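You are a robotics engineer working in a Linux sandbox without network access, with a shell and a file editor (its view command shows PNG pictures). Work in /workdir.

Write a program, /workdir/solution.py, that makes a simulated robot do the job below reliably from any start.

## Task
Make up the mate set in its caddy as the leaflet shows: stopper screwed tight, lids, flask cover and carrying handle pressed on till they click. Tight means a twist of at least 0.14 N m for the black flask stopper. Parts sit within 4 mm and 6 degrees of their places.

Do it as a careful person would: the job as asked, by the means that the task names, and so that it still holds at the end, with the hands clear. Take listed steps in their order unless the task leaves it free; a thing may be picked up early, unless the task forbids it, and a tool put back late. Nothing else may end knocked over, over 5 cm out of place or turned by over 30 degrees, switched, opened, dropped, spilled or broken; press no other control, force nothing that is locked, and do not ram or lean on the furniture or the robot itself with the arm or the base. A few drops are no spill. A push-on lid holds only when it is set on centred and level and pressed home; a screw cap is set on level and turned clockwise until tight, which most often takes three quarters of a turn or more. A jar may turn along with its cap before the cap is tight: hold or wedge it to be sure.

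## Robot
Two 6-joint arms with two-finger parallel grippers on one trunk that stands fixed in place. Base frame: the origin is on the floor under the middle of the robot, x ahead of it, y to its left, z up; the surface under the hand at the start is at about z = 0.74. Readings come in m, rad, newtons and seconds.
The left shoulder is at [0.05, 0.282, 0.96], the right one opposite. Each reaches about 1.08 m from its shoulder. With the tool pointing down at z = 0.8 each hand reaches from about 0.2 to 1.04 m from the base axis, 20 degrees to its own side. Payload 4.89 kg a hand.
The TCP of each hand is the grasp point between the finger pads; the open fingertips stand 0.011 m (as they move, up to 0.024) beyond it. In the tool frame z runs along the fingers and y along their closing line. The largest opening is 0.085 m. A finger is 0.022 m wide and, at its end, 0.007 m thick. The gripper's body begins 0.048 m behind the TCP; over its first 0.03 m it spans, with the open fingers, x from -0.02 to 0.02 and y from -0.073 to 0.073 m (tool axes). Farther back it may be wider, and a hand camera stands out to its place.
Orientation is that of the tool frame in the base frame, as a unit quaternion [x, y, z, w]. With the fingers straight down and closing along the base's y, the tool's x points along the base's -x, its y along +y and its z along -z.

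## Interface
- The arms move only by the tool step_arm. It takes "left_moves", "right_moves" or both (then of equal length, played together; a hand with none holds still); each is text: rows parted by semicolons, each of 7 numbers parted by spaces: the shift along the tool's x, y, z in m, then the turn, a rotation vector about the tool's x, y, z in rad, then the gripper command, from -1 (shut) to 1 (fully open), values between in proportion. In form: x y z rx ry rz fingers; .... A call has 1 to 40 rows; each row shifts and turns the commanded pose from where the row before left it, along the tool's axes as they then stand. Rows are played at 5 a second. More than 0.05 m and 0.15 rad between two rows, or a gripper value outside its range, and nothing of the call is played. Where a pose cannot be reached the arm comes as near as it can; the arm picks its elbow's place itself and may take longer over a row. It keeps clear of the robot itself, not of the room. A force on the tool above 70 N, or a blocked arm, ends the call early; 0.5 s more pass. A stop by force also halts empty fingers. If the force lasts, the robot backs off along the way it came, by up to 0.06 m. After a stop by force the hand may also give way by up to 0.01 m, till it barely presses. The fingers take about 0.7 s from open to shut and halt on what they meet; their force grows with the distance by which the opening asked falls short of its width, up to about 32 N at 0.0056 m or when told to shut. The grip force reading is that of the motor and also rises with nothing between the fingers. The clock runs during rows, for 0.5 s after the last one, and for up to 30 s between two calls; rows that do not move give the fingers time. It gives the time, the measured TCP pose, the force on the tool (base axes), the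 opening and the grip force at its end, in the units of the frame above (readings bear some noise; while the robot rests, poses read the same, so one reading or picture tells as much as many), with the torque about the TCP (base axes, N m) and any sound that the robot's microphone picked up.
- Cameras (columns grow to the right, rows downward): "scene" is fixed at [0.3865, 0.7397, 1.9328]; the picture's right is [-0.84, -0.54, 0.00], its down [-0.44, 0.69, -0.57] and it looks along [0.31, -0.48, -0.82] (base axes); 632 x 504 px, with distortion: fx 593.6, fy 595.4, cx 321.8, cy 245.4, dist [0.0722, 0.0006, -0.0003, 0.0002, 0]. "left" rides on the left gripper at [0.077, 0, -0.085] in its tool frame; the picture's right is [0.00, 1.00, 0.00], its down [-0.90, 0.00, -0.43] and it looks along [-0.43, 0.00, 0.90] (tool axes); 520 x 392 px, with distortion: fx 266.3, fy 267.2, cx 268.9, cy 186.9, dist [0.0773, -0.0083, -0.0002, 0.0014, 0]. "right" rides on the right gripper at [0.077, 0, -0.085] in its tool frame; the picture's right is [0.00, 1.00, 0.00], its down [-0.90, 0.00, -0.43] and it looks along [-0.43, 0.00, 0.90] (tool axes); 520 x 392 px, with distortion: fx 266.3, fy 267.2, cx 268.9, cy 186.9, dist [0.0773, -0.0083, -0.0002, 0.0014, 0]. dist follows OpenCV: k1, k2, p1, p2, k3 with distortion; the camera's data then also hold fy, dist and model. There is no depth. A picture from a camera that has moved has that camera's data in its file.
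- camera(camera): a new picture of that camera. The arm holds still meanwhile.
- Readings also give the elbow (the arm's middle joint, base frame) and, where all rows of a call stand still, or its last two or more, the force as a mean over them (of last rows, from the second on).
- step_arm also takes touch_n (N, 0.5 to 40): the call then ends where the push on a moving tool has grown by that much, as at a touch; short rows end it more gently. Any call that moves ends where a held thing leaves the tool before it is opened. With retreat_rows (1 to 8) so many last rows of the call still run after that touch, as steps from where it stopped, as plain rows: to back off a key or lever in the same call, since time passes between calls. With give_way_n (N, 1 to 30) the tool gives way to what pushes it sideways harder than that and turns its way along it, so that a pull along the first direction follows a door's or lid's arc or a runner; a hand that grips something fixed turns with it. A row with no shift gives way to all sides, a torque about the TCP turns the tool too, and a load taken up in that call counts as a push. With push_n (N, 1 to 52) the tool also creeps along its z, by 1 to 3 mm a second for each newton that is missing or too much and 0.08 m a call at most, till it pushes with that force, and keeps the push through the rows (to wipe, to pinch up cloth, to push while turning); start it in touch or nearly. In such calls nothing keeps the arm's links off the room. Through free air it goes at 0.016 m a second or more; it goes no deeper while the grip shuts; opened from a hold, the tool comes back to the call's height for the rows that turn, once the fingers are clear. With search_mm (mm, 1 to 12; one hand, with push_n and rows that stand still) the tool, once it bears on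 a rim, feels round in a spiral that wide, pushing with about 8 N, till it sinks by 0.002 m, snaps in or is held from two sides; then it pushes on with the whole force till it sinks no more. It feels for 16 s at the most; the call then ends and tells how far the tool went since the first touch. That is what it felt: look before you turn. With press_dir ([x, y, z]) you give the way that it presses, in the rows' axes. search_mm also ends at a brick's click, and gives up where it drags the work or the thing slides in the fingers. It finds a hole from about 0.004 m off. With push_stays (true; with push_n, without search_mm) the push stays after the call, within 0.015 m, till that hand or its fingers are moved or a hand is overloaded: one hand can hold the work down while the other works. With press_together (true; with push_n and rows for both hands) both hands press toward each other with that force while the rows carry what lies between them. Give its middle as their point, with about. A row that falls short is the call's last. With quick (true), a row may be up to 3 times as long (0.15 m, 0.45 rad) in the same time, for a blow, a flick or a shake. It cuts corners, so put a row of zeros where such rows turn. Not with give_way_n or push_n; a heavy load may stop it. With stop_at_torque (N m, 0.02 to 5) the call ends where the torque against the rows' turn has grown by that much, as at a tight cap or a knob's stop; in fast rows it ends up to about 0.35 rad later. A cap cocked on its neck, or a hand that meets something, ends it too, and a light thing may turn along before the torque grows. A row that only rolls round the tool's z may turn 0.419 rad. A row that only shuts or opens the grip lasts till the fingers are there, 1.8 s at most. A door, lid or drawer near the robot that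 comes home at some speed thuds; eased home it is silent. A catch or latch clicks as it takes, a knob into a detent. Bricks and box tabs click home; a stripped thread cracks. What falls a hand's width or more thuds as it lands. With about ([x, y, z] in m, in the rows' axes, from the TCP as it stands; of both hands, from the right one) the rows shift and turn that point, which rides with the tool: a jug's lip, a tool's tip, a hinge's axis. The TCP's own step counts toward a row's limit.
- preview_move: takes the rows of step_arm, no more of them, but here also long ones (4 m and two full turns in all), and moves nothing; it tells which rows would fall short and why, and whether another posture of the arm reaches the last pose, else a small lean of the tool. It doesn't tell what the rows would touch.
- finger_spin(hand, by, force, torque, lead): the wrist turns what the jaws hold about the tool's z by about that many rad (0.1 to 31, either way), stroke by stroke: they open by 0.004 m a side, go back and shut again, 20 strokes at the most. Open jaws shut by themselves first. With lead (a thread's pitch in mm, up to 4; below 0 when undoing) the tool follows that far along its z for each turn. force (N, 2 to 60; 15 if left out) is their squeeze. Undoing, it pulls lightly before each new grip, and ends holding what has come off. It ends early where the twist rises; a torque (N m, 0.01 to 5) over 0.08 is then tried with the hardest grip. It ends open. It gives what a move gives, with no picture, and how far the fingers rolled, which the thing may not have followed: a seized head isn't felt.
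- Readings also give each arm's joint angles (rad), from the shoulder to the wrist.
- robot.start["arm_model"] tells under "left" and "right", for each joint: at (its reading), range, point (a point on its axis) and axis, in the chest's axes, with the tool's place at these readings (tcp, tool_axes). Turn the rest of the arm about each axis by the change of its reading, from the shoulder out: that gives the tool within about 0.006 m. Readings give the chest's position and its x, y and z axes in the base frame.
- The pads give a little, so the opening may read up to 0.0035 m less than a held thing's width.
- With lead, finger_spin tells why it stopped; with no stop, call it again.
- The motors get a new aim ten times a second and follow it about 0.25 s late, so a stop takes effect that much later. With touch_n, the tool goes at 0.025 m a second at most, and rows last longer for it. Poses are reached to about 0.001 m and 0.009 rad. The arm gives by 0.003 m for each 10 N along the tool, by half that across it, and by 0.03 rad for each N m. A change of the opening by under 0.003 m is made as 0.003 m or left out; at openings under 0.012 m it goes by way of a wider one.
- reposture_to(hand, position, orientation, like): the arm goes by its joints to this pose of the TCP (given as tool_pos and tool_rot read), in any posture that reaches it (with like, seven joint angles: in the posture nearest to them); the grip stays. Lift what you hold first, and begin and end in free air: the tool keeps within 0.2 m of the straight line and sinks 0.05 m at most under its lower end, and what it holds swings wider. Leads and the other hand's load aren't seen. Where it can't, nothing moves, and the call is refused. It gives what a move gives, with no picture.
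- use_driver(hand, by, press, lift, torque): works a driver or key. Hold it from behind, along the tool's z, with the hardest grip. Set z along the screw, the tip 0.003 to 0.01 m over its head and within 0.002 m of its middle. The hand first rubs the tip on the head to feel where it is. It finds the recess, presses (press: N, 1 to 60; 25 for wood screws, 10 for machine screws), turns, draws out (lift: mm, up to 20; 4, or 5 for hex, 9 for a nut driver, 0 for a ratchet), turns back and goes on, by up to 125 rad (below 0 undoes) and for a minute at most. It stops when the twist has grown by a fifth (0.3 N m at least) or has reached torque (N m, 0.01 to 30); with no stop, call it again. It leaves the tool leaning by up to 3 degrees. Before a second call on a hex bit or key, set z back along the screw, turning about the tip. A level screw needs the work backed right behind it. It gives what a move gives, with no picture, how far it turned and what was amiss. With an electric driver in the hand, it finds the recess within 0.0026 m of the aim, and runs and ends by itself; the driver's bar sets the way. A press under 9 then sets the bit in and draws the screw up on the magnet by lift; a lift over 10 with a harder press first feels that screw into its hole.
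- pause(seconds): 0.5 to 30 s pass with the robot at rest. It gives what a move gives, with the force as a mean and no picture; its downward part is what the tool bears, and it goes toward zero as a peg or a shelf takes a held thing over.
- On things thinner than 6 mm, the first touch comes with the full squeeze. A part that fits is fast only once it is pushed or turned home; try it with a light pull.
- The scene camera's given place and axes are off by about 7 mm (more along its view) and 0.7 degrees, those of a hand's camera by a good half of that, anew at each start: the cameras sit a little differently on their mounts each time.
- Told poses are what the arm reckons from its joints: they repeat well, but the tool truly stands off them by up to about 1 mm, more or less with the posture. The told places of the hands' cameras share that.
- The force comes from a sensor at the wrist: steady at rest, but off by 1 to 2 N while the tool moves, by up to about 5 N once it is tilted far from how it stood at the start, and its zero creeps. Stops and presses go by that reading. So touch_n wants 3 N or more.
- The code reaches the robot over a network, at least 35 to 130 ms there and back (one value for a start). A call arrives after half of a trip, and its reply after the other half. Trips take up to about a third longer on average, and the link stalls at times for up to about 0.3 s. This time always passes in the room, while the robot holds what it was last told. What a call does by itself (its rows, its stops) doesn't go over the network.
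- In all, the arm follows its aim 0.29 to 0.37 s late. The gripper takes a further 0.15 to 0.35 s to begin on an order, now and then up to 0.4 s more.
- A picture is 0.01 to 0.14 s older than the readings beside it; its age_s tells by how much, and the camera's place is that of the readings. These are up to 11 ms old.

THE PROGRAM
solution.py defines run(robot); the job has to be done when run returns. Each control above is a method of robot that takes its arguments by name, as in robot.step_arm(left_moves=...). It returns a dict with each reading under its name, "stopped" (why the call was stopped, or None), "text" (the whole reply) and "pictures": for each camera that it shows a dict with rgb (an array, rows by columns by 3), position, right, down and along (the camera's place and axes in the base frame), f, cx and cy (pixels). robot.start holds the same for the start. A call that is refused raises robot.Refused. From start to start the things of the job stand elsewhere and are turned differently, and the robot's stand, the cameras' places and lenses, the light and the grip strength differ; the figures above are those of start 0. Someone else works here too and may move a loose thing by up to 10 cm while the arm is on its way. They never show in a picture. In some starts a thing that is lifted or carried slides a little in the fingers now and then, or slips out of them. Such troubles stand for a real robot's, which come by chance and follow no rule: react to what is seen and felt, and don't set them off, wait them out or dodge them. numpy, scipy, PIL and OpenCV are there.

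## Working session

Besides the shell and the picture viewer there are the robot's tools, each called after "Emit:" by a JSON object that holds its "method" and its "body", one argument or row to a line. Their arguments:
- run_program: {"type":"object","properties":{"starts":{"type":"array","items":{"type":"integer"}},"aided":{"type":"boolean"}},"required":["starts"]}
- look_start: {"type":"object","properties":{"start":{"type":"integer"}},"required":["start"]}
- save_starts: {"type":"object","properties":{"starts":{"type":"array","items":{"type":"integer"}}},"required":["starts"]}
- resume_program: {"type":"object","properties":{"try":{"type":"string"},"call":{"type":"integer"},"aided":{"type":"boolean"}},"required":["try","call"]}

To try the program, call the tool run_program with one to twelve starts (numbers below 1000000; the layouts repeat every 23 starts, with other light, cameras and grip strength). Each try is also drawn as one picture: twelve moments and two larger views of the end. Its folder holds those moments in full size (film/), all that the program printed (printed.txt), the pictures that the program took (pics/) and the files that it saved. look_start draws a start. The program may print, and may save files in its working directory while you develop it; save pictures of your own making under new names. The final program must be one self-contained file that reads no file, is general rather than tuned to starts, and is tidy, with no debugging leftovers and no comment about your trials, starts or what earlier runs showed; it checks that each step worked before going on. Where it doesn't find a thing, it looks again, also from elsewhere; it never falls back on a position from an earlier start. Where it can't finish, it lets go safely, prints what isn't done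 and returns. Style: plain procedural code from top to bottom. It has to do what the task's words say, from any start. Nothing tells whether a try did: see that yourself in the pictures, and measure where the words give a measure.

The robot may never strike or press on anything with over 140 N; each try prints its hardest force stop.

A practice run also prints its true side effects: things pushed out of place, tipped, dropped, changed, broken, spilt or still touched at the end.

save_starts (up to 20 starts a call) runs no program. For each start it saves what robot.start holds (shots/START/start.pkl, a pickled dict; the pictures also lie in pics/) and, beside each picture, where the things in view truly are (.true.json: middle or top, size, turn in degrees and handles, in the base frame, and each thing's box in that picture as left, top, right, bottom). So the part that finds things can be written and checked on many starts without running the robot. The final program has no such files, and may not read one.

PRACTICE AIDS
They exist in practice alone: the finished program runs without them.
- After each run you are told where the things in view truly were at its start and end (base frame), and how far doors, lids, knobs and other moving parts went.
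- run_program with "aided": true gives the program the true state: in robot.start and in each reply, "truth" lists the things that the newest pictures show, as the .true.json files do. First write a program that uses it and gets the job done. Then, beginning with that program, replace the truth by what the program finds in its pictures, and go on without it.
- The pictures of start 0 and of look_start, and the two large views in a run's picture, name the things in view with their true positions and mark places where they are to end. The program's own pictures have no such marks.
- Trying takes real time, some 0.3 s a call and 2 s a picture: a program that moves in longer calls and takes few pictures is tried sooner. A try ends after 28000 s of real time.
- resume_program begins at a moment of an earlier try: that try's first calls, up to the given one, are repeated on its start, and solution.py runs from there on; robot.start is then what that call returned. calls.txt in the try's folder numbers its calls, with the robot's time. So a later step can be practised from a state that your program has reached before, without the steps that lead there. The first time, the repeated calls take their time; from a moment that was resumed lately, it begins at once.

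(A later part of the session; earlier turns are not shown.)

```bash
cd /workdir/dev; cat p1_geom.py p2_shape.py p3_parts.py p4_arm.py
```

```text
"""Makes up the mate set in its caddy, in the order of the leaflet.

Every thing is a model of cylinders and boxes. The models are fitted to the edges in the hand cameras' pictures, and
the same models keep the arms clear of the room. Each step is looked at afterwards and done again if it did not hold.
"""
import collections
import contextlib
import functools
import itertools

import cv2
import numpy as np
from scipy.spatial import cKDTree
from scipy.spatial.transform import Rotation

MM = 0.001
X, Y, Z = np.eye(3)
STILL = np.eye(4)
BOTH = (1, -1)


class Trouble(Exception):
    """A step did not go as planned."""


# ---------------------------------------------------------------- poses (4 x 4 matrices)

def unit(v):
    return np.asarray(v, float) / np.linalg.norm(v)


def pose(at=(0, 0, 0), axes=None):
    T = STILL.copy()
    T[:3, 3] = at
    if axes is not None:
        T[:3, :3] = axes
    return T


def turn(vector):
    return pose(axes=cv2.Rodrigues(np.asarray(vector, float))[0])


def inverse(T):
    return pose(-T[:3, :3].T @ T[:3, 3], T[:3, :3].T)


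def apply(T, points):
    return np.asarray(points) @ T[:3, :3].T + T[:3, 3]


def nudge(six):
    return pose(six[:3]) @ turn(six[3:])


def difference(A, B):
    """The shift and turn, in the axes of A, that lead from A to B."""
    D = inverse(A) @ B
    return np.r_[D[:3, 3], Rotation.from_matrix(D[:3, :3]).as_rotvec()]


def angle(a, b):
    return np.arccos(np.clip(np.dot(a, b), -1, 1))


def swing(a, b):
    """The shortest turn that takes direction a to direction b."""
    across = np.cross(a, b)
    if np.linalg.norm(across) < 1e-9:
        across = np.cross(a, X if abs(a[0]) < 0.9 else Y)
    return turn(unit(across) * angle(a, b))


def heading(T):
    return np.arctan2(T[1, 0], T[0, 0])


def flat(x, y, z, yaw):
    return pose([x, y, z]) @ turn(Z * yaw)


def compass(yaw):
    return np.array([np.cos(yaw), np.sin(yaw), 0.0])


def circle(count):
    return np.arange(count) * 2 * np.pi / count


# ---------------------------------------------------------------- models of the things (given in mm)

COLOURS = ['table', 'pine', 'brown', 'blue', 'green', 'red', 'yellow', 'white', 'black', 'steel', 'dark']


def rod(a, b, radius, colour='table', rims='', caps=''):
    """A cylinder from a to b. Of its ends ('a', 'b'), rims names those that show an edge and caps the closed ones."""
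    return dict(a=np.array(a) * MM, b=np.array(b) * MM, radius=radius * MM, colour=colour, rims=rims, caps=caps)


def drum(low, high, radius, colour='table', rims='ab', caps='', x=0, y=0):
    return rod([x, y, low], [x, y, high], radius, colour, rims, caps)


def box(xs, ys, zs, colour='table'):
    low, high = np.sort(np.array([xs, ys, zs]) * MM, axis=1).T
    return dict(middle=(low + high) / 2, half=(high - low) / 2, colour=colour)


def spread(a, b, step):
    count = max(1, int(round(np.linalg.norm(b - a) / step)))
    return a + np.outer((np.arange(count) + 0.5) / count, b - a)


def line(a, b, step=4):
    points = spread(np.array(a) * MM, np.array(b) * MM, step * MM)
    return np.hstack([points, np.tile(unit(np.subtract(b, a)), (len(points), 1))])


def ring(middle, radius, axis=Z):
    turns = circle(int(np.clip(round(radius * 1.6), 12, 40)))
    u, v = swing(Z, axis)[:3, :2].T
    out = np.outer(np.cos(turns), u) + np.outer(np.sin(turns), v)
    return np.hstack([(np.array(middle) + out * radius) * MM, np.cross(axis, out)])


def frame(xs, ys, z, step=4):
    corners = [[xs[0], ys[0], z], [xs[1], ys[0], z], [xs[1], ys[1], z], [xs[0], ys[1], z]]
    return np.vstack([line(corners[i - 1], corners[i], step) for i in range(4)])


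def cage(xs, ys, zs, step=4):
    posts = [line([x, y, zs[0]], [x, y, zs[1]], step) for x in xs for y in ys]
    return np.vstack([frame(xs, ys, zs[0], step), frame(xs, ys, zs[1], step)] + posts)


def model(rods=(), boxes=(), edges=(), **more):
    """Puts solids and edges together. The skin is a set of points on the solids, each with a normal and a colour."""
    edges, patches = [np.zeros((0, 6))] + list(edges), [(np.zeros((0, 3)), Z, 'table')]
    for r in rods:
        axis, size = unit(r['b'] - r['a']), r['radius'] / MM
        edges += [ring(r[end] / MM, size, axis) for end in r['rims']]
        for k, middle in enumerate(spread(r['a'], r['b'], 9 * MM)):
            points = ring(middle / MM, size, axis)[k % 3::3, :3]
            patches.append((points, (points - middle) / r['radius'], r['colour']))
        patches += [(ring(r[end] / MM, size * k, axis)[::2, :3], axis if end == 'b' else -axis, r['colour'])
                    for end in r['caps'] for k in (0.4, 0.8)]
    for b in boxes:
        ticks = [spread(-h * np.ones(1), h * np.ones(1), max(12 * MM, h / 6))[:, 0] for h in b['half']]
        for k, sign in np.ndindex(3, 2):
            face = [b['half'][k] * BOTH[sign] if i == k else ticks[i] for i in range(3)]
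            points = b['middle'] + np.stack(np.meshgrid(*face), -1).reshape(-1, 3)
            patches.append((points, np.eye(3)[k] * BOTH[sign], b['colour']))
    m = dict(more, edges=np.vstack(edges), skin=np.vstack([points for points, _, _ in patches]))
    m['normals'] = np.vstack([normals + 0 * points for points, normals, _ in patches])
    m['colours'] = np.array([COLOURS.index(colour) for points, _, colour in patches for _ in points], int)
    m['start'] = np.array([r['a'] for r in rods]).reshape(-1, 3)
    m['axis'] = np.array([unit(r['b'] - r['a']) for r in rods]).reshape(-1, 3)
    m['length'] = np.array([np.linalg.norm(r['b'] - r['a']) for r in rods])
    m['radius'] = np.array([r['radius'] for r in rods])
    m['middles'] = np.array([b['middle'] for b in boxes]).reshape(-1, 3)
    m['halves'] = np.array([b['half'] for b in boxes]).reshape(-1, 3)
    sides = [(k, c) for k, r in enumerate(rods) for c in spread(r['a'], r['b'], 4 * MM)]
    m['side_of'] = np.array([k for k, _ in sides], int)
    m['side_at'] = np.array([c for _, c in sides]).reshape(-1, 3)
    m['hull'] = np.vstack([m['edges'][:, :3], m['skin']])
    m['centre'] = (m['hull'].min(0) + m['hull'].max(0)) / 2
    m['reach'] = np.linalg.norm(m['hull'] - m['centre'], axis=1).max()
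    return m


def distance(m, points):
    """Signed distance of points, given in the model's axes, from its solids."""
    best = np.full(len(points), np.inf)
    if len(m['radius']):
        d = points[:, None] - m['start']
        along = (d * m['axis']).sum(2)
        out = np.sqrt(np.maximum((d * d).sum(2) - along ** 2, 0)) - m['radius']
        over = np.abs(along - m['length'] / 2) - m['length'] / 2
        best = (np.hypot(np.maximum(out, 0), np.maximum(over, 0)) + np.minimum(np.maximum(out, over), 0)).min(1)
    if len(m['halves']):
        d = np.abs(points[:, None] - m['middles']) - m['halves']
        best = np.minimum(best, (np.linalg.norm(np.maximum(d, 0), axis=2) + np.minimum(d.max(2), 0)).min(1))
    return best


def hidden(m, points, eye, grow):
    """Which points the model's solids, grown by that much, hide from the eye (all in the model's axes)."""
    rays = eye - points
    found = np.zeros(len(points), bool)
    if len(m['radius']):
        d = points[:, None] - m['start']
        along, rate = (d * m['axis']).sum(2), rays @ m['axis'].T + 1e-12
        a = (rays * rays).sum(1)[:, None] - rate ** 2 + 1e-12
        b = (d * rays[:, None]).sum(2) - along * rate
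        root = b * b - a * ((d * d).sum(2) - along ** 2 - (m['radius'] + grow) ** 2)
        half = np.sqrt(np.maximum(root, 0))
        low, high = (-grow - along) / rate, (m['length'] + grow - along) / rate
        enter = np.maximum(np.maximum((-b - half) / a, np.minimum(low, high)), 0)
        leave = np.minimum(np.minimum((-b + half) / a, np.maximum(low, high)), 1)
        found |= ((root > 0) & (enter < leave)).any(1)
    if len(m['halves']):
        d, rate = m['middles'] - points[:, None], rays[:, None] + 1e-12
        low, high = (d - m['halves'] - grow) / rate, (d + m['halves'] + grow) / rate
        found |= (np.maximum(np.minimum(low, high).max(2), 0) < np.minimum(np.maximum(low, high).min(2), 1)).any(1)
    return found


def outline(m, eye):
    """Points and directions of all edges of a model as seen from the eye, the sides of its rods included."""
    k = m['side_of']
    axis, radius = m['axis'][k], m['radius'][k][:, None]
    to_eye = eye - m['side_at']
    to_eye -= axis * (to_eye * axis).sum(1, keepdims=True)
    far = np.maximum(np.linalg.norm(to_eye, axis=1, keepdims=True), 1e-9)
    cosine = np.minimum(radius / far, 1)
    middle = m['side_at'] + to_eye / far * radius * cosine
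    across = np.cross(axis, to_eye / far) * radius * np.sqrt(1 - cosine ** 2)
    points = np.vstack([m['edges'][:, :3], middle + across, middle - across])
    real = np.r_[np.ones(len(m['edges']), bool), cosine[:, 0] < 0.95, cosine[:, 0] < 0.95]
    return points, np.vstack([m['edges'][:, 3:], axis, axis]), real


# ---------------------------------------------------------------- the set and its surroundings

DIVIDERS = ('divider 1', 'divider 2', 'divider 3')
POURERS = ('pourer 1', 'pourer 2')


def caddy_model():
    slots = (-68, 0, 68)
    walls = [box((-140.6, 140.6), (31 * s, 40 * s), (0, 46), 'brown') for s in BOTH]
    walls += [box((133 * s, 140.6 * s), (-40, 40), (0, 46), 'brown') for s in BOTH]
    tubes = [drum(3, 56, 10.6, 'dark', 'b', x=68 * s, y=-50) for s in BOTH]
    tubes += [drum(15, 46, 7.8, 'steel', 'b', x=147.8 * s) for s in BOTH]
    edges = [cage((-140.6, 140.6), (-39.8, 39.8), (0, 46)), frame((-133, 133), (-31, 31), 46)]
    edges += [ring([68 * s, -50, 56], 9.1) for s in BOTH] + [ring([147.8 * s, 0, 46], 5.6) for s in BOTH]
    edges += [line([x + 4.5 * k, 31.5 * s, 46], [x + 4.5 * k, 34.5 * s, 46], 1.5) for x in slots for k in BOTH for s in BOTH]
    return model(tubes, walls + [box((-133, 133), (-31, 31), (0, 8), 'brown')], edges, kind='caddy', size=0.04)


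def left_board_model():
    stands = [drum(0, 38, 11.5, 'pine', 'b', x=110, y=y) for y in (20, 80)] + [drum(0, 16, 17.2, 'pine', 'b', x=-90)]
    cleats = [box((x + 3.5 * s, x + 9 * s), (-90, -60), (0, 10), 'pine') for x in (10, 55, 100) for s in BOTH]
    return model(stands, [box((-139.6, 139.6), (-124.6, 124.6), (-11, 0), 'pine')] + cleats,
                 [frame((-139.6, 139.6), (-124.6, 124.6), 0)], kind='board', size=0.12)


def right_board_model():
    stands = [drum(0, 27, 8.8, 'pine', 'b', x=148 * s, y=-100) for s in BOTH]
    return model(stands, [box((-159.6, 159.6), (-119.7, 119.7), (-11, 0), 'pine')],
                 [frame((-159.6, 159.6), (-119.7, 119.7), 0)], kind='board', size=0.12)


def handle_model():
    rods = [rod([148 * s, 0, 0], [148 * s, 0, 190.5], 3.9, 'steel') for s in BOTH]
    rods += [rod([148 * s, 0, 190.5], [134.5 * s, 0, 204], 3.9, 'steel') for s in BOTH]
    rods += [rod([134.5 * s, 0, 204], [48 * s, 0, 204], 3.9, 'steel') for s in BOTH]
    return model(rods + [rod([-48, 0, 204], [48, 0, 204], 9.9, 'brown', 'ab')], kind='arch', size=0.01)


def tin_model(colour):
    return model([drum(0, 64.5, 27.6, colour, caps='a'), drum(64.5, 76, 25, 'steel', 'b')],
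                 edges=[ring([0, 0, 76], 22.7)], kind='round', size=0.027, colour=colour)


def cap_model(radius, height, top, colour):
    return model([drum(0, height - 1.5, radius, colour, 'a'), drum(height - 1.5, height, top, colour, 'b', 'b')],
                 kind='round', size=0.02, colour=colour)


MODELS = {
    'table': model(boxes=[box((600, 1400), (-1000, 1000), (-50, 0))]),
    'unseen': model(boxes=[box((600, 1400), (-1000, 1000), (0, 260))]),
    'beyond': model(boxes=[box((-200, 240), (-450, -150), (-11, 110))]),
    'leaflet': model(boxes=[box((0, 2), (-210, 210), (0, 297), 'white'), box((2, 40), (-205, 205), (25, 290), 'white')],
                     edges=[cage((0, 0.1), (-210, 210), (0, 297), 10)], kind='leaflet', size=0.1, colour='white'),
    'left board': dict(left_board_model(), colour='pine'),
    'right board': dict(right_board_model(), colour='pine'),
    'caddy': dict(caddy_model(), colour='brown'),
    'flask': model([drum(0, 128, 27.6, 'blue', caps='a'), drum(128, 142, 24.2, 'steel', 'b')],
                   edges=[ring([0, 0, 142], 15.7)], kind='round', size=0.027, colour='blue'),
    'green tin': tin_model('green'),
    'red tin': tin_model('red'),
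    'mate': model([drum(0, 66, 27.6, 'brown', 'a', 'a'), drum(66, 80, 28.2, 'steel')],
                  edges=[ring([0, 0, 80], 23.7)], kind='round', size=0.027, colour='brown'),
    'stopper': model([drum(0, 14, 14, 'black', 'a', 'a'), drum(14, 28.5, 20, 'black', caps='ab')],
                     kind='round', size=0.014, colour='black'),
    'green lid': cap_model(28.4, 36, 28.3, 'green'),
    'red lid': cap_model(28.4, 36, 28.3, 'red'),
    'cover': cap_model(27.6, 40, 26.6, 'steel'),
    'straw': model([drum(0, 150, 3.3, 'steel', 'b')], kind='round', size=0.003, colour='steel'),
    'brush': model([drum(0, 40, 6.5, 'white'), drum(40, 60, 1, 'steel', ''), drum(60, 123, 5.8, 'yellow', '')],
                   kind='round', size=0.005, colour='yellow'),
    'handle': dict(handle_model(), colour='brown'),
}
MODELS.update(dict.fromkeys(DIVIDERS, model(
    boxes=[box((-3, 3), (-34.3, 34.3), (0, 66), 'brown')], edges=[cage((-3, 3), (-34.3, 34.3), (0, 66))],
    kind='plate', size=0.01, colour='brown')))
MODELS.update(dict.fromkeys(POURERS, model(
    [drum(0, 8.2, 20.4, 'white', 'a'), drum(8.2, 10.5, 24.4, 'white', 'b', 'b'), drum(10.5, 26, 8.8, 'white', 'b')],
    edges=[ring([0, 0, 26], 5.7)], kind='round', size=0.014, colour='white')))


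# ---------------------------------------------------------------- the arms: what they reach and what they would touch

UPPER_ARM, FOREARM, SIDESTEP, WRIST, HAND = 0.425, 0.392, 0.134, 0.1, 0.242
LOWEST = np.array([-2.9, -1.6, 0.22, -1.1, 0.45, -2.92])
HIGHEST = np.array([2.9, 1.9, 2.7, 4.7, 2.7, 2.92])
WIDEST = 0.085
CAMERA = pose([0.077, 0, -0.085]) @ turn(-Y * 0.445) @ turn(Z * np.pi / 2)
HANDS = ('left', 'right')

arms = {}       # hand: its pose, opening, forces, camera mount and what it holds
world = {}      # name: pose of every thing that is known to rest somewhere


def other(hand):
    return HANDS[hand == 'left']


def dot(a, b):
    return (a * b).sum(-1)


def facing(at, yaw, lean=0.0):
    """The tool pose with the fingers down, leaning the way that the camera looks."""
    return pose(at) @ turn(Z * yaw) @ turn(Y * (np.pi - lean))


def arm_plane(bearing):
    ahead = np.stack([np.cos(bearing), np.sin(bearing), np.zeros_like(bearing)], -1)
    return ahead, np.cross(Z, ahead)


def joints(hand, poses):
    """The joint angles for a stack of tool poses."""
    side, along = arms[hand]['side'], poses[..., :3, 2]
    wrist = poses[..., :3, 3] - along * HAND - arms[hand]['base']
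    out = np.maximum(np.hypot(wrist[..., 0], wrist[..., 1]), SIDESTEP)
    bearing = np.arctan2(wrist[..., 1], wrist[..., 0]) + side * np.arcsin(SIDESTEP / out)
    ahead, left = arm_plane(bearing)
    link = np.cross(along, left)
    link /= np.linalg.norm(link, axis=-1, keepdims=True) + 1e-12
    u, v = dot(wrist - link * WRIST, ahead), (wrist - link * WRIST)[..., 2]
    elbow = np.arccos(np.clip((u * u + v * v - UPPER_ARM ** 2 - FOREARM ** 2) / (2 * UPPER_ARM * FOREARM), -1, 1))
    shoulder = np.arctan2(u, v) - np.arctan2(FOREARM * np.sin(elbow), UPPER_ARM + FOREARM * np.cos(elbow))
    pitch = shoulder + elbow + np.arctan2(link[..., 2], dot(link, ahead))
    yaw = np.arccos(np.clip(-side * dot(along, left), -1, 1))
    roll = -side * np.arctan2(dot(poses[..., :3, 1], link), -dot(poses[..., :3, 0], link))
    return np.stack([-side * bearing, shoulder, elbow, pitch, yaw, roll], -1)


def reaches(hand, poses):
    q = joints(hand, poses)
    return ((q > LOWEST) & (q < HIGHEST)).all(-1)


def skeleton(hand, q):
    """For a stack of joint angles: the corners of the arm from the shoulder to the wrist, and the tool poses."""
    side, base = arms[hand]['side'], arms[hand]['base']
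    ahead, left = arm_plane(-side * q[:, 0])
    shoulder, elbow, pitch, yaw, roll = (q[:, k, None] for k in range(1, 6))
    inward = -side * left * SIDESTEP
    bend = base + UPPER_ARM * (np.sin(shoulder) * ahead + np.cos(shoulder) * Z)
    end = bend + FOREARM * (np.sin(shoulder + elbow) * ahead + np.cos(shoulder + elbow) * Z)
    link = np.cos(pitch - shoulder - elbow) * ahead + np.sin(pitch - shoulder - elbow) * Z
    wrist = end + inward + link * WRIST
    along = np.sin(yaw) * np.cross(left, link) - side * np.cos(yaw) * left
    x = -np.cos(roll) * link + side * np.sin(roll) * np.cross(along, link)
    poses = np.tile(np.eye(4), (len(q), 1, 1))
    poses[:, :3] = np.stack([x, np.cross(along, x), along, wrist + along * HAND], -1)
    corners = [base + inward, bend + inward, bend, end, end + inward - link * 0.03, wrist, wrist - along * 0.03,
               wrist + along * 0.09]
    return np.stack(corners, 1), poses


def fingertip(width):
    """How far the fingertips stand beyond the TCP."""
    return np.sqrt(0.0575 ** 2 - (width / 2 - 0.0057) ** 2) - 0.033


def gripper_balls(width):
    """Balls (x, y, z, radius) that cover the gripper and its camera."""
    tip, half = fingertip(width) / MM, width / 2 / MM
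    finger = [(x, half + 3.5, tip - z, 3.5) for x in (-7.5, -2.5, 2.5, 7.5) for z in (3.5, 9, 15)]
    finger += [(x, half + y, tip, 0) for x in (-11, 11) for y in (0, 7)]
    finger += [(x, half + 7, tip - z, 7) for x in (-6, 6) for z in (16, 24, 32, 40)]
    for x in (-9, 9):
        finger += [(x, half + y, tip - 49, 12) for y in (9, 20)]
        finger += [(x, 13 + (half - 5.5) * k, -77 + (tip + 33) * k, 11) for k in (0.3, 0.65)]
        finger += [(x, 62 + (half - 37) * k, -88 + (tip + 37) * k, 14) for k in (0, 0.35, 0.7)]
    finger += [(x, 24, -84, 21) for x in (-12, 12)]
    body = [(0, 0, -z, 43) for z in (106, 125, 145)] + [(83, 0, -97, 26), (52, 0, -118, 20), (-46, 0, -128, 28)]
    return np.vstack([finger, np.array(finger) * [1, -1, 1, 1], body]) * MM


def arm_balls(hand, poses, width, load):
    """Middles (pose, ball, 3) and radii of the balls that cover an arm, its gripper and the points of its load."""
    corners = skeleton(hand, joints(hand, poses))[0]
    links = [corners[:, k, None] + (corners[:, k + 1] - corners[:, k])[:, None] * np.linspace(0, 1, count)[:, None]
             for k, count in enumerate((8, 3, 10, 4, 4, 1, 4))]
    balls = gripper_balls(width)
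    if load is not None:
        balls = np.vstack([balls, np.c_[load, np.zeros(len(load))]])
    middles = np.concatenate(links + [balls[:, :3] @ poses[:, :3, :3].transpose(0, 2, 1) + poses[:, None, :3, 3]], 1)
    return middles, np.r_[np.full(11, 0.07), np.full(23, 0.055), balls[:, 3]]


def load_of(hand):
    """Points on what the hand holds, in the tool's axes."""
    arm = arms[hand]
    return apply(arm['hold'], MODELS[arm['held']]['hull'][::3]) if arm['held'] else None


def gap_to_things(middles, radii, things):
    """The least distance, up to 0.04 m, of each set of balls from the things (name: pose)."""
    points, sizes = middles.reshape(-1, 3), np.tile(radii, len(middles))
    gaps = np.full(len(points), 0.04)
    for name, T in things.items():
        m = MODELS[name]
        low, high = apply(T, m['hull']).min(0) - 0.04, apply(T, m['hull']).max(0) + 0.04
        near = np.flatnonzero((points[:, 2] - sizes < high[2]) & (points[:, 1] + sizes > low[1]))
        near = near[((points[near] + sizes[near, None] > low) & (points[near] - sizes[near, None] < high)).all(1)]
        if len(near):
            gaps[near] = np.minimum(gaps[near], distance(m, apply(inverse(T), points[near])) - sizes[near])
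    return gaps.reshape(len(middles), -1).min(1)


def gap_to_arm(middles, radii, hand, at, width):
    """The least distance, up to 0.06 m, of each set of balls from an arm whose tool stands at that pose."""
    gaps = np.full(len(middles), 0.06)
    theirs, sizes = arm_balls(hand, at[None], width, load_of(hand))
    for middle, size in zip(theirs[0], sizes):
        if size > 0.006 and np.abs(middles[..., 1] - middle[1]).min() < 0.2:
            gaps = np.minimum(gaps, (np.linalg.norm(middles - middle, axis=2) - radii - size).min(1))
    return gaps


def clearance(hand, poses, width, load=None, things=None):
    """The least distance of the arm from the things, or from the room and the other arm; -1 where it cannot reach."""
    gaps = np.full(len(poses), -1.0)
    within = np.flatnonzero(reaches(hand, poses))
    if len(within):
        middles, radii = arm_balls(hand, poses[within], width, load)
        gaps[within] = gap_to_things(middles, radii, world if things is None else things)
        if things is None:
            partner = arms[other(hand)]
            apart = gap_to_arm(middles, radii, other(hand), partner['at'], partner['width'])
            gaps[within] = np.minimum(gaps[within], apart - 0.01)
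    return gaps


# ---------------------------------------------------------------- moving

def note_readings(reply, hands):
    for hand in hands:
        arm = arms[hand]
        arm['told'] = pose(reply[hand + '_tool_pos'], Rotation.from_quat(reply[hand + '_tool_rot']).as_matrix())
        arm['at'] = pose(arm['offset']) @ arm['told']
        arm['width'] = min(reply[hand + '_gripper_width'], WIDEST)
        arm['twist'] = reply[hand + '_moment'][2]
        arm['clicked'] = arm['clicked'] or any(sound in str(reply.get('heard')) for sound in ('snap', 'click'))
    return reply


def play(robot, hand, steps, **options):
    """Plays steps (shift and turn in the tool's axes) with the fingers as they were last told.

    Where the arm followed, its pose is reckoned from the steps, so that the noise of the readings does not add up.
    """
    arm = arms[hand]
    for first in range(0, len(steps), 40):
        rows, aim = steps[first:first + 40], functools.reduce(np.matmul, map(nudge, steps[first:first + 40]), arm['at'])
        text = '; '.join(' '.join('%.6f' % v for v in [*row, arm['grip']]) for row in rows)
        reply = note_readings(robot.step_arm(**{hand + '_moves': text}, **options), [hand])
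        if arm['held'] and (arm['width'] < 0.003 or 'left the tool' in str(reply['stopped'])):
            raise Trouble('the %s slipped out of the fingers' % arm['held'])
        if reply['stopped']:
            break
        if 'push_n' not in options and (np.abs(difference(aim, arm['at'])) < [0.002] * 3 + [0.02] * 3).all():
            arm['at'] = aim
    return reply


def steps_along(poses):
    return [difference(A, B) for A, B in zip(poses, poses[1:])]


def straight(A, B, step=0.04):
    """Poses on the straight way from A to B."""
    six = difference(A, B)
    count = int(max(np.linalg.norm(six[:3]) / step, np.linalg.norm(six[3:]) / 0.12)) + 1
    return np.array([A @ nudge(six * k) for k in np.linspace(0, 1, count + 1)])


def sweep(hand, A, B, step):
    """Poses on the way from A to B on which every joint turns evenly."""
    first, last = joints(hand, np.array([A, B]))
    for count in range(1, 200):
        poses = skeleton(hand, np.linspace(first, last, count + 1))[1]
        shifts = np.linalg.norm(np.diff(poses[:, :3, 3], axis=0), axis=1)
        turns = np.arccos(np.clip(((poses[1:, :3, :3] * poses[:-1, :3, :3]).sum((1, 2)) - 1) / 2, -1, 1))
        if shifts.max() < step and turns.max() < step * 3:
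            break
    return poses


def raised(hand, T, height):
    """The pose straight above T, drawn in towards the shoulder where the arm is too short for that."""
    T = pose(Z * max(height - T[2, 3], 0)) @ T
    inward = unit((arms[hand]['base'] - T[:3, 3]) * [1, 1, 0])
    for _ in range(30):
        if joints(hand, T)[2] < LOWEST[2]:
            T = pose(inward * 0.01) @ T
    return T


def route(hand, goal, margin=0.02):
    """The corners of the lowest free way to the goal: up, across and down.

    An empty hand that has far to go passes over the tallest of the loose things, wherever they may stand by now.
    """
    start, width, load = arms[hand]['at'], arms[hand]['width'], load_of(hand)
    ends = np.minimum(clearance(hand, np.array([start, goal]), width, load) - 0.002, margin)
    aloft = 0.94 if load is None and np.linalg.norm((goal - start)[:2, 3]) > 0.05 else 0
    for needed in (margin, 0.006):
        for height in np.arange(max(min(start[2, 3], goal[2, 3]), aloft), 1.3, 0.03):
            up, down = raised(hand, start, height), raised(hand, goal, height)
            legs = (straight(start, up, 0.01), sweep(hand, up, down, 0.02), straight(down, goal, 0.01))
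            if all(clearance(hand, legs[k], width, load).min() >= least
                   for k, least in ((1, needed), (0, min(ends[0], needed)), (2, min(ends[1], needed)))):
                return start, up, down, goal
    raise Trouble('there is no free way for the %s hand' % hand)


def travel(robot, hand, goal):
    """Goes to the goal round everything that is known."""
    start, up, down, goal = route(hand, goal)
    step = 0.035 if arms[hand]['held'] else 0.047
    way = np.concatenate([straight(start, up, step), sweep(hand, up, down, step), straight(down, goal, step), [goal]])
    reply = play(robot, hand, steps_along(way))
    if reply['stopped'] or np.linalg.norm(arms[hand]['at'][:3, 3] - goal[:3, 3]) > 0.01:
        raise Trouble('the %s hand did not arrive: %s' % (hand, reply['stopped']))


def glide(robot, hand, goal, step=0.03, **options):
    """Goes straight to the goal; tells why it stopped short, if it did."""
    return play(robot, hand, steps_along(straight(arms[hand]['at'], goal, step)), **options)['stopped']


def set_fingers(robot, hand, width):
    arms[hand]['grip'] = float(np.clip(2 * width / WIDEST - 1, -1, 1))
    play(robot, hand, [np.zeros(6)] * 2)
```

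```bash
cd /workdir/dev; cat p5_see.py p6_find.py
```

```text
# ---------------------------------------------------------------- pictures

def make_view(hand, picture):
    """A picture with everything that is needed to draw the models into it."""
    u, _, v = np.linalg.svd(np.column_stack([picture['right'], picture['down'], picture['along']]))
    view = dict(hand=hand, focus=np.array([picture['f'], picture['fy']]), middle=np.array([picture['cx'], picture['cy']]),
                bend=picture['dist'], image=cv2.GaussianBlur(picture['rgb'].astype(np.float32), (0, 0), 0.6))
    view = taken_from(view, pose(picture['position'], u @ v) @ inverse(CAMERA))
    view['glare'] = view['image'][..., 0] > 244
    view['image'] *= 160 / table_colour(view)
    return view


def taken_from(view, tool):
    """The view with its hand, fingers and load at that tool pose."""
    arm = arms[view['hand']]
    balls = gripper_balls(arm['width'])
    balls = balls[balls[:, 3] < 0.015]
    return dict(view, tool=tool, width=arm['width'], balls=np.c_[apply(tool, balls[:, :3]), balls[:, 3]],
                loads={a['held']: (tool if a is arm else a['at']) @ a['hold'] for a in arms.values() if a['held']})


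def table_colour(view):
    """The colour in which the table top shows; it is the white balance of the picture."""
    points = table_grid(0.012)
    points = points[(points[:, 0] < 1.02) & (np.abs(points[:, 1] - 0.08) < 0.42)] + Z * world['table'][2, 3]
    samples = value_at(view['image'], pixels(view, apply(inverse(camera_of(view)), points[in_sight(view, points, {})])))
    samples = samples[(np.abs(samples / (samples[:, 1:2] + 1) - [1, 1, 0.95]) < 0.11).all(1) & (samples[:, 1] > 60)]
    if len(samples) > 40:
        arms[view['hand']]['white'] = np.median(samples, axis=0)
    return arms[view['hand']]['white']


def table_grid(step):
    return np.stack(np.meshgrid(np.arange(0.61, 1.17, step), np.arange(-0.62, 0.8, step), 0), -1).reshape(-1, 3)


def camera_of(view):
    return view['tool'] @ arms[view['hand']]['camera']


def pixels(view, points):
    """Where points, given in the camera's axes, lie in the picture."""
    depth = np.maximum(points[..., 2], 0.01)
    x, y = points[..., 0] / depth, points[..., 1] / depth
    r = np.minimum(x * x + y * y, 3)
    k1, k2, p1, p2 = view['bend'][:4]
    gain = 1 + r * (k1 + k2 * r) + 2 * (p1 * y + p2 * x)
    return np.stack([x * gain + p2 * r, y * gain + p1 * r], -1) * view['focus'] + view['middle']


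def in_frame(view, spots):
    height, width = view['image'].shape[:2]
    return (spots[..., 0] > 4) & (spots[..., 1] > 4) & (spots[..., 0] < width - 5) & (spots[..., 1] < height - 20)


def in_sight(view, points, things):
    """Which points of the room the view shows, with the fingers and the things (name: pose) in the way."""
    camera = camera_of(view)
    eye, local = camera[:3, 3], apply(inverse(camera), points)
    seen = in_frame(view, pixels(view, local)) & (local[:, 2] > 0.03)
    which = np.flatnonzero(seen)
    if not len(which):
        return seen
    far = np.linalg.norm(points[which] - eye, axis=1, keepdims=True)
    rays = (points[which] - eye) / far

    def passes(middles, radii):
        ahead = rays @ (middles - eye).T
        along = np.minimum(np.maximum(ahead, 0), far)
        return along * (along - 2 * ahead) < radii ** 2 - dot(middles - eye, middles - eye)

    free = ~passes(view['balls'][:, :3], view['balls'][:, 3] + 0.0015).any(1)
    solid = [(MODELS[name], T) for name, T in things.items() if 'kind' in MODELS[name]]
    close = passes(np.array([apply(T, m['centre']) for m, T in solid]).reshape(-1, 3), np.array([m['reach'] for m, _ in solid]))
    for k in np.flatnonzero(close.any(0)):
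        near, back = np.flatnonzero(free & close[:, k]), inverse(solid[k][1])
        free[near] = ~hidden(solid[k][0], apply(back, points[which[near]]), apply(back, eye), -0.0003)
    seen[which] = free
    return seen


def edge_marks(view, m, T, things):
    """The visible edge points of a model: where they are in the room and the picture, and the edges' normals there."""
    camera = camera_of(view)
    points, ways, real = outline(m, apply(inverse(T), camera[:3, 3]))
    if things is not None:
        real &= in_sight(view, apply(T, points), things)
    points, ways = points[real], ways[real]
    local = apply(inverse(camera) @ T, points)
    spots = pixels(view, local)
    ahead = pixels(view, apply(inverse(camera) @ T, points + ways * 1e-4)) - spots
    length = np.linalg.norm(ahead, axis=1)
    keep = length * local[:, 2] / view['focus'][0] > 0.25e-4
    return apply(T, points[keep]), spots[keep], ahead[keep, ::-1] * [1, -1] / length[keep, None]


def nearest_edges(view, spots, normals, span):
    """How far along its normal each spot lies from an edge of the picture, and how clear that edge is (0 to 1)."""
    if not len(spots):
        return np.zeros(0), np.zeros(0)
    ticks = np.arange(-span - 1, span + 1.01, 0.5)
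    across = spots[:, None] + normals[:, None] * ticks[:, None]
    profile = 0
    for shift in (-1.5, 0, 1.5):
        grid = (across + normals[:, None, ::-1] * [-shift, shift]).astype(np.float32)
        profile = profile + cv2.remap(view['image'], grid, None, cv2.INTER_LINEAR, borderMode=cv2.BORDER_REPLICATE) / 3
    slope = np.linalg.norm(profile[:, 2:] - profile[:, :-2], axis=2)
    before, here, after = slope[:, :-2], slope[:, 1:-1], slope[:, 2:]
    merit = ((here >= after) & (here > before)) * np.sqrt(here) * np.exp(-0.5 * (ticks[2:-2] / span) ** 2)
    best = np.arange(len(spots)), merit.argmax(1)
    a, b, c = before[best], here[best], after[best]
    offsets = ticks[2:-2][best[1]] + np.clip(0.25 * (a - c) / np.minimum(a - 2 * b + c, -1e-6), -0.25, 0.25)
    return offsets, (merit[best] > 0) * b * b / (b * b + 100)


def pads_model(width):
    """The edges of the finger pads, which stand at known places in every picture of a hand."""
    tip, half, edges = fingertip(width) / MM, width / 2 / MM, []
    for s in BOTH:
        edges += [line([x, s * (half + y), tip - 35], [x, s * (half + y), tip - 6], 3)
                  for x, y in ((11.2, 1.5), (11.2, 6.6), (-10.5, -0.1))]
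        edges.append(line([11.2, s * (half + 2.3), tip - 38.5], [11.2, s * (half + 6), tip - 38.5], 1))
        edges.append(line([-5, s * half, tip - 1.4], [5, s * half, tip - 1.4], 2))
    return model(edges=edges)


def fit(views, priors, spans=(6, 3, 2), mounts=()):
    """Moves things till their edges meet those of the pictures, and returns their poses.

    priors gives for each name a pose, the axes in which it may be off, and by how much (three shifts, three turns).
    The camera mounts of the hands in mounts are corrected along with them.
    """
    names = list(priors) + list(mounts)
    frames = {name: pose(apply(T, MODELS[name]['centre']), axes[:3, :3]) for name, (T, axes, _) in priors.items()}
    stiffness = np.concatenate([priors[name][2] for name in priors] + [MOUNT_PLAY] * len(mounts)) ** -2.0
    state = np.concatenate([np.zeros(6)] * len(priors) + [difference(CAMERA, arms[hand]['camera']) for hand in mounts]).reshape(-1, 6)

    def poses():
        return {name: F @ nudge(state[k]) @ inverse(F) @ priors[name][0] for k, (name, F) in enumerate(frames.items())}

    for span in spans:
        rows, misses, weights, now = [], [], [], poses()
        for view in views:
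            camera, calibrating = camera_of(view), view['hand'] in mounts
            marks = {name: edge_marks(view, MODELS[name], T, {**world, **view['loads'], **now}) for name, T in now.items()}
            if calibrating:
                marks['pads'] = edge_marks(view, pads_model(view['width']), view['tool'], None)
            for name, (points, spots, normals) in marks.items():
                offsets, clear = nearest_edges(view, spots, normals, span)
                local = apply(inverse(camera), points)
                pull = np.c_[normals, -dot(normals, local[:, :2]) / local[:, 2]] * view['focus'][0] / local[:, 2:]
                row = np.zeros((len(points), len(names), 6))
                if name in frames:
                    own = pull @ camera[:3, :3].T @ frames[name][:3, :3]
                    row[:, names.index(name)] = np.c_[own, np.cross(apply(inverse(frames[name]), points) - state[names.index(name), :3], own)]
                if calibrating:
                    row[:, names.index(view['hand'])] = -np.c_[pull, np.cross(local, pull)]
                rows.append(row.reshape(len(points), 6 * len(names)))
                misses.append(offsets)
                weights.append(clear)
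        rows, misses, weights = np.vstack(rows), np.concatenate(misses), np.concatenate(weights)
        step = np.zeros(state.size)
        for width in (1, 0.6, 0.4, 0.3, 0.3):
            weighted = rows.T * weights / (1 + ((misses - rows @ step) / (span * width)) ** 2) ** 2
            step = np.linalg.solve(weighted @ rows + np.diag(stiffness), weighted @ misses - stiffness * state.ravel())
        state += step.reshape(-1, 6)
        for hand in mounts:
            arms[hand]['camera'] = CAMERA @ nudge(state[names.index(hand)])
    return poses()


PALETTE = [   # as in COLOURS: log brightness, log red / green and log blue / green against the table, and their play
    (-0.05, 0.0, 0.0, 0.25, 0.022, 0.025), (-0.05, 0.22, -0.29, 0.25, 0.05, 0.055), (-0.8, 0.44, -0.33, 0.38, 0.08, 0.14),
    (-0.85, -0.2, 0.29, 0.3, 0.1, 0.1), (-0.6, -0.26, -0.52, 0.4, 0.1, 0.17), (-0.5, 0.95, -0.08, 0.5, 0.2, 0.14),
    (-0.3, 0.29, -1.15, 0.2, 0.06, 0.35), (0.33, 0.05, 0.02, 0.15, 0.04, 0.04), (-1.0, 0.08, 0.0, 0.38, 0.05, 0.05),
    (-0.25, 0.14, -0.12, 0.3, 0.06, 0.09), (-1.4, 0.3, -0.12, 0.3, 0.09, 0.07)]
MOUNT_PLAY = np.array([0.005, 0.005, 0.005, 0.012, 0.012, 0.012])
FLAT = np.array([0.02, 0.02, 0.0003, 0.001, 0.001, 0.2])
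FREE = np.array([0.01, 0.01, 0.01, 0.3, 0.3, 0.3])


def value_at(chart, spots):
    spots = np.rint(spots).astype(int)
    return chart[np.clip(spots[..., 1], 0, chart.shape[0] - 1), np.clip(spots[..., 0], 0, chart.shape[1] - 1)]


def shades(view):
    """For each pixel, how well it suits each of the colours (0 to 1)."""
    if 'shades' not in view:
        r, g, b = np.moveaxis(np.log((view['image'] + 1) / 160), 2, 0)
        warmth = np.where(view['glare'], np.maximum(r - g, 0.8 * (g - b)), r - g)
        features = np.log(view['image'].mean(2) / 160 + 0.01), warmth, b - g
        odds = []
        for shade in PALETTE:
            off = sum(((value - mean) / play) ** 2 for value, mean, play in zip(features, shade[:3], shade[3:]))
            odds.append((1 + off / 4) ** -4 / float(np.sqrt(np.prod(shade[3:]))))
        share = dict(zip(COLOURS, odds / (sum(odds) + 0.002)))
        share['steel'], share['white'] = share['steel'] + share['white'], share['white'] + share['steel'] / 3
        share['dark'], share['brown'] = share['dark'] + share['brown'] + share['black'], share['brown'] + share['dark']
        view['shades'] = np.dstack(list(share.values())).astype(np.float32)
        local = apply(inverse(camera_of(view)), view['balls'][:, :3])
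        sizes = view['balls'][:, 3] / np.maximum(local[:, 2], 0.01) * view['focus'][0]
        fingers = np.zeros(r.shape, np.uint8)
        for spot, size in zip(np.rint(pixels(view, local)).astype(int).tolist(), sizes):
            cv2.circle(fingers, spot, int(size * 1.1 + 4), 1, -1)
        view['shades'][fingers > 0] = 0
    return view['shades']


def ridges(view, blur):
    """For eight directions of the normal, how clear an edge there is near each pixel."""
    if ('ridges', blur) not in view:
        gx, gy = (cv2.Sobel(view['image'], cv2.CV_32F, *d) / 8 for d in ((1, 0), (0, 1)))
        xx, xy, yy = (np.einsum('ijk,ijk->ij', a, b) for a, b in ((gx, gx), (gx, gy), (gy, gy)))
        clear, normal = (xx + yy) / (xx + yy + 100), np.arctan2(2 * xy, xx - yy)
        layers = [cv2.GaussianBlur(clear * np.exp(4.3 * (np.cos(normal - float(a)) - 1)), (0, 0), blur) for a in circle(8)]
        view['ridges', blur] = np.dstack(layers) * blur / 1.2
    return view['ridges', blur]


def ridge_support(view, spots, normals, blur):
    layer = np.rint(np.arctan2(normals[:, 1], normals[:, 0]) * 8 / np.pi).astype(int) % 8
    chart = ridges(view, blur)
    x, y = (np.clip(np.rint(spots[..., k]).astype(int), 0, chart.shape[1 - k] - 1) for k in (0, 1))
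    return np.minimum(chart[y, x, layer], 1)


def find_mount(hand, views):
    """Finds from the finger pads where the camera sits on the hand."""
    arms[hand]['camera'] = CAMERA
    ticks = np.arange(-14, 14.1, 1) * MM
    shifts = np.stack(np.meshgrid(ticks, ticks, ticks[::2]), -1).reshape(-1, 3)
    support = 0
    for view in views:
        points, _, normals = edge_marks(view, pads_model(view['width']), view['tool'], None)
        local = apply(inverse(camera_of(view)), points[::2])
        support = support + ridge_support(view, pixels(view, local - shifts[:, None]), normals[::2], 1.5).mean(1)
    arms[hand]['camera'] = CAMERA @ pose(shifts[support.argmax()])
    fit(views, {}, (3, 2, 2), [hand])


# ---------------------------------------------------------------- finding things

def skin_marks(view, m, T, things):
    """The visible skin points of a model in the room, their colours, and how squarely the camera sees them."""
    points = apply(T, m['skin'])
    rays = camera_of(view)[:3, 3] - points
    square = dot(m['normals'] @ T[:3, :3].T, rays) / np.linalg.norm(rays, axis=1) - 0.15
    front = np.flatnonzero(square > 0)
    front = front[in_sight(view, points[front], things)]
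    return points[front], m['colours'][front], square[front]


def suits(view, points, colours):
    chart, spots = shades(view), np.rint(pixels(view, apply(inverse(camera_of(view)), points))).astype(int)
    match = chart[np.clip(spots[..., 1], 0, chart.shape[0] - 1), np.clip(spots[..., 0], 0, chart.shape[1] - 1), colours]
    return np.where(colours == COLOURS.index('steel'), 0.45 + 0.4 * match, match)


def judge(views, name, T):
    """How well the pictures bear out a thing at that pose.

    Gives the number of its edge points in sight, the share of them that lie on an edge, the share of its skin that
    has the right colour, and the evidence of both together.
    """
    m, edges, matches, weights, ways = MODELS[name], [[]], [[]], [[]], [np.zeros((0, 2))]
    for view in views:
        things = {**world, **view['loads'], name: T}
        points, spots, normals = edge_marks(view, m, T, things)
        camera = camera_of(view)
        blur = np.clip(0.25 / np.linalg.norm(apply(T, m['centre']) - camera[:3, 3]), 0.9, 1.6)
        offsets, clear = nearest_edges(view, spots, normals, 2 if blur < 1.2 else 3)
        edges.append(clear * np.exp(-0.5 * (offsets / blur) ** 2))
        ways.append(normals @ camera[:2, :2].T)
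        points, colours, square = skin_marks(view, m, T, things)
        matches.append(suits(view, points, colours))
        weights.append(square)
    edges, matches, weights, ways = map(np.concatenate, (edges, matches, weights, ways))
    facing_each = (ways @ np.array([compass(a)[:2] for a in circle(12) / 2]).T) ** 4
    return dict(count=len(edges), edges=edges.sum() / (len(edges) + 1), colour=(matches @ weights + 1) / (weights.sum() + 2),
                weakest=((edges @ facing_each + 0.5) / (facing_each.sum(0) + 1)).min(),
                evidence=(edges - 0.35).sum() + 1.5 * (matches - 0.5) @ weights)


def ground(points):
    """The height of the table or of the board on it under each point."""
    heights = np.full(points.shape[:-1], world['table'][2, 3])
    for name in ('left board', 'right board'):
        if name in world:
            local = apply(inverse(world[name]), points)
            heights[(np.abs(local[..., :2]) < MODELS[name]['halves'][0, :2]).all(-1)] = world[name][2, 3]
    return heights


def settle(m, R, point, places):
    """Poses of a model, turned by R, that rest on the ground with that point of the model over each of the places."""
    hull = (m['hull'] - point) @ R[:3, :3].T
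    feet = hull[hull[:, 2] < hull[:, 2].min() + 0.012]
    feet = np.vstack([feet[::len(feet) // 40 + 1], feet[feet[:, 2].argmin()]])
    poses = np.tile(R, (len(places), 1, 1))
    poses[:, :3, 3] = places - R[:3, :3] @ point
    poses[:, 2, 3] += (ground(places[:, None] + feet) - places[:, None, 2] - feet[:, 2]).max(1)
    return poses


def attitudes(m):
    """The ways in which a thing of this kind may stand or lie."""
    def around(count, tilt, span=2 * np.pi):
        return [turn(Z * (a - np.pi) * span / 2 / np.pi) @ turn(tilt) for a in circle(count)]

    if m['kind'] == 'board':
        return around(18, Z * 0, np.pi / 2)
    if m['kind'] == 'leaflet':
        return around(12, Y * 0.52, np.pi / 3)
    if m['kind'] == 'caddy':
        return around(48, Z * 0)
    if m['kind'] == 'plate':
        return around(8, Y * np.pi / 2, np.pi / 2) + around(12, Z * 0, np.pi)
    if m['kind'] == 'arch':
        return around(60, X * np.pi / 2)
    lying = around(int(np.clip(m['reach'] / 0.0025, 12, 36)), Y * np.pi / 2)
    if m['size'] < 0.01:
        return lying
    return [np.eye(4), turn(X * np.pi)] + around(5, Y * 0.33) + (around(8, Y * 1.05) if m['reach'] < 0.04 else []) + lying


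def likely_places(name, views, count):
    """Places on the table at which several views show a patch of the thing's colour."""
    m, places = MODELS[name], table_grid(0.006)
    if m['kind'] == 'leaflet':
        return [np.array([1.16, y, ground(places[:1])[0] + 0.1]) for y in np.arange(-0.3, 0.45, 0.1)]
    places[:, 2] = ground(places) + min(m['size'], 0.025)
    votes, voters = np.zeros((2, len(places)))
    for view in views:
        camera = camera_of(view)
        size = m['size'] * view['focus'][0] / (camera[2, 3] - world['table'][2, 3])
        chart = shades(view)[..., COLOURS.index(m['colour'])]
        inner, outer = (cv2.blur(chart, (int(size * k) | 1,) * 2) for k in (1.4, 4))
        backdrop = cv2.blur(shades(view)[..., 0] + shades(view)[..., 1], (int(size * 4) | 1,) * 2)
        spots = pixels(view, apply(inverse(camera), places))
        seen = in_frame(view, spots) & (value_at(shades(view)[..., 0], spots) > 0)
        votes += seen * value_at((inner - 0.8 * outer) * (0.25 + backdrop), spots)
        voters += seen
    votes /= voters + 1
    for known, T in world.items():
        if known != name and MODELS[known].get('kind') != 'board' and known != 'table':
            which = np.flatnonzero(votes > 0.02)
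            votes[which[distance(MODELS[known], apply(inverse(T), places[which])) < 0.01]] = 0
    found = []
    while len(found) < count and votes.max() > 0.02:
        peak = place = places[votes.argmax()]
        for _ in range(4):
            weights = (np.linalg.norm(places - place, axis=1) < 0.8 * min(m['reach'], 0.15)) * (votes > 0.4 * votes.max())
            place = weights @ places / weights.sum()
        found.append(place)
        for spent in (peak, place):
            votes[np.linalg.norm(places - spent, axis=1) < max(0.04, 0.7 * m['reach'])] = 0
    return found


def best_views(views, point, count):
    """The views that show that point, the nearest first."""
    showing = [view for view in views if in_sight(view, point[None] + Z * 0.02, {})[0]]
    return sorted(showing, key=lambda view: np.linalg.norm(camera_of(view)[:3, 3] - point))[:count]


def patch_of(m):
    """The skin points that have a model's main colour."""
    return m['skin'][m['colours'] == COLOURS.index(m['colour'])]


def rough_poses(name, views, place):
    """Tries the thing in every attitude round a place; returns the best pose for each attitude, the best first."""
    m = MODELS[name]
    patch = patch_of(m)
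    anchor = patch.mean(0)
    span = np.clip(0.5 * np.linalg.norm(patch - anchor, axis=1).max(), 0.02, 0.06)
    ticks = np.linspace(-span, span, 2 * int(np.clip(span / 0.0039, 4, 9)) + 1)
    places = place + np.stack(np.meshgrid(ticks, ticks, 0), -1).reshape(-1, 3)
    trials = []
    for R in attitudes(m):
        poses = settle(m, R, anchor, places)
        if m['kind'] == 'board':
            poses[:, 2, 3] = world['table'][2, 3] + 0.011
        T, scores = poses[len(poses) // 2], np.zeros(len(poses))
        shifts = poses[:, None, :3, 3] - T[:3, 3]
        for view in views:
            points, _, normals = edge_marks(view, m, T, {name: T})
            skip = len(points) // 50 + 1
            spots = pixels(view, apply(inverse(camera_of(view)), points[::skip] + shifts))
            blur = 2 + (span > 0.05) + 2 * (np.linalg.norm(camera_of(view)[:3, 3] - place) < 0.3)
            scores += (ridge_support(view, spots, normals[::skip], int(blur)) - 0.25).sum(1) * skip
            points, colours, square = skin_marks(view, m, T, {name: T})
            skip = len(points) // 40 + 1
            scores += (suits(view, points[::skip] + shifts, colours[::skip]) - 0.5) @ square[::skip] * skip
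        trials.append((scores.max(), poses[scores.argmax()]))
    return [T for _, T in sorted(trials, key=lambda trial: -trial[0])]


def refine(name, views, T, spans=(5, 3, 2, 2)):
    """The pose near T that suits the views best."""
    play = FLAT if MODELS[name]['kind'] in ('board', 'caddy', 'leaflet') else FREE
    return fit(views, {name: (T, np.eye(4), play)}, spans)[name]


def convincing(verdict):
    return verdict['count'] > 12 and verdict['edges'] > 0.4 and verdict['colour'] > 0.45


def plausible(name, T):
    """Whether a thing could rest there: on something, and not deep in anything."""
    m = MODELS[name]
    points = apply(T, m['hull'])
    lowest = (points[:, 2] - ground(points)).min()
    if m['kind'] == 'board':
        return True
    gaps = [distance(MODELS[known], apply(inverse(U), points)) for known, U in world.items()
            if known not in (name, 'table', 'beyond')]
    return (lowest > -0.006 and min([lowest] + [gap.min() for gap in gaps]) < 0.006
            and not any((gap < -0.002).mean() > 0.4 or (m['size'] > 0.01 and np.median(gap) < 0.001) for gap in gaps))


def findings(name, views, poses, spans):
    """Those of the poses that hold up when they are refined, each with its evidence and the verdict on it."""
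    found = []
    for T in poses:
        T = refine(name, views, T, spans)
        verdict = judge(views, name, T)
        if convincing(verdict) and plausible(name, T):
            found.append(dict(verdict, evidence=verdict['evidence'] / len(views), pose=T))
    return found


def adopt_best(name, found):
    if found:
        world[name] = max(found, key=lambda finding: finding['evidence'])['pose']
    return bool(found)


def search(name, views, guesses=()):
    """Looks for a thing in the views, first at the guesses and then everywhere. Notes its pose if it is found."""
    m, found = MODELS[name], []
    for guess in guesses:
        near = best_views(views, apply(guess, m['centre']), 4)
        found += findings(name, near, [guess], (5, 3, 2, 2)) if near else []
    for place in [] if found else likely_places(name, views, 5):
        near, spans = best_views(views, place, 4), (9, 6, 3, 2) if m['reach'] > 0.1 else (5, 3, 2, 2)
        found += findings(name, near, rough_poses(name, near, place)[:4], spans) if near else []
        if any(finding['weakest'] > 0.6 for finding in found):
            break
    return adopt_best(name, found)
```

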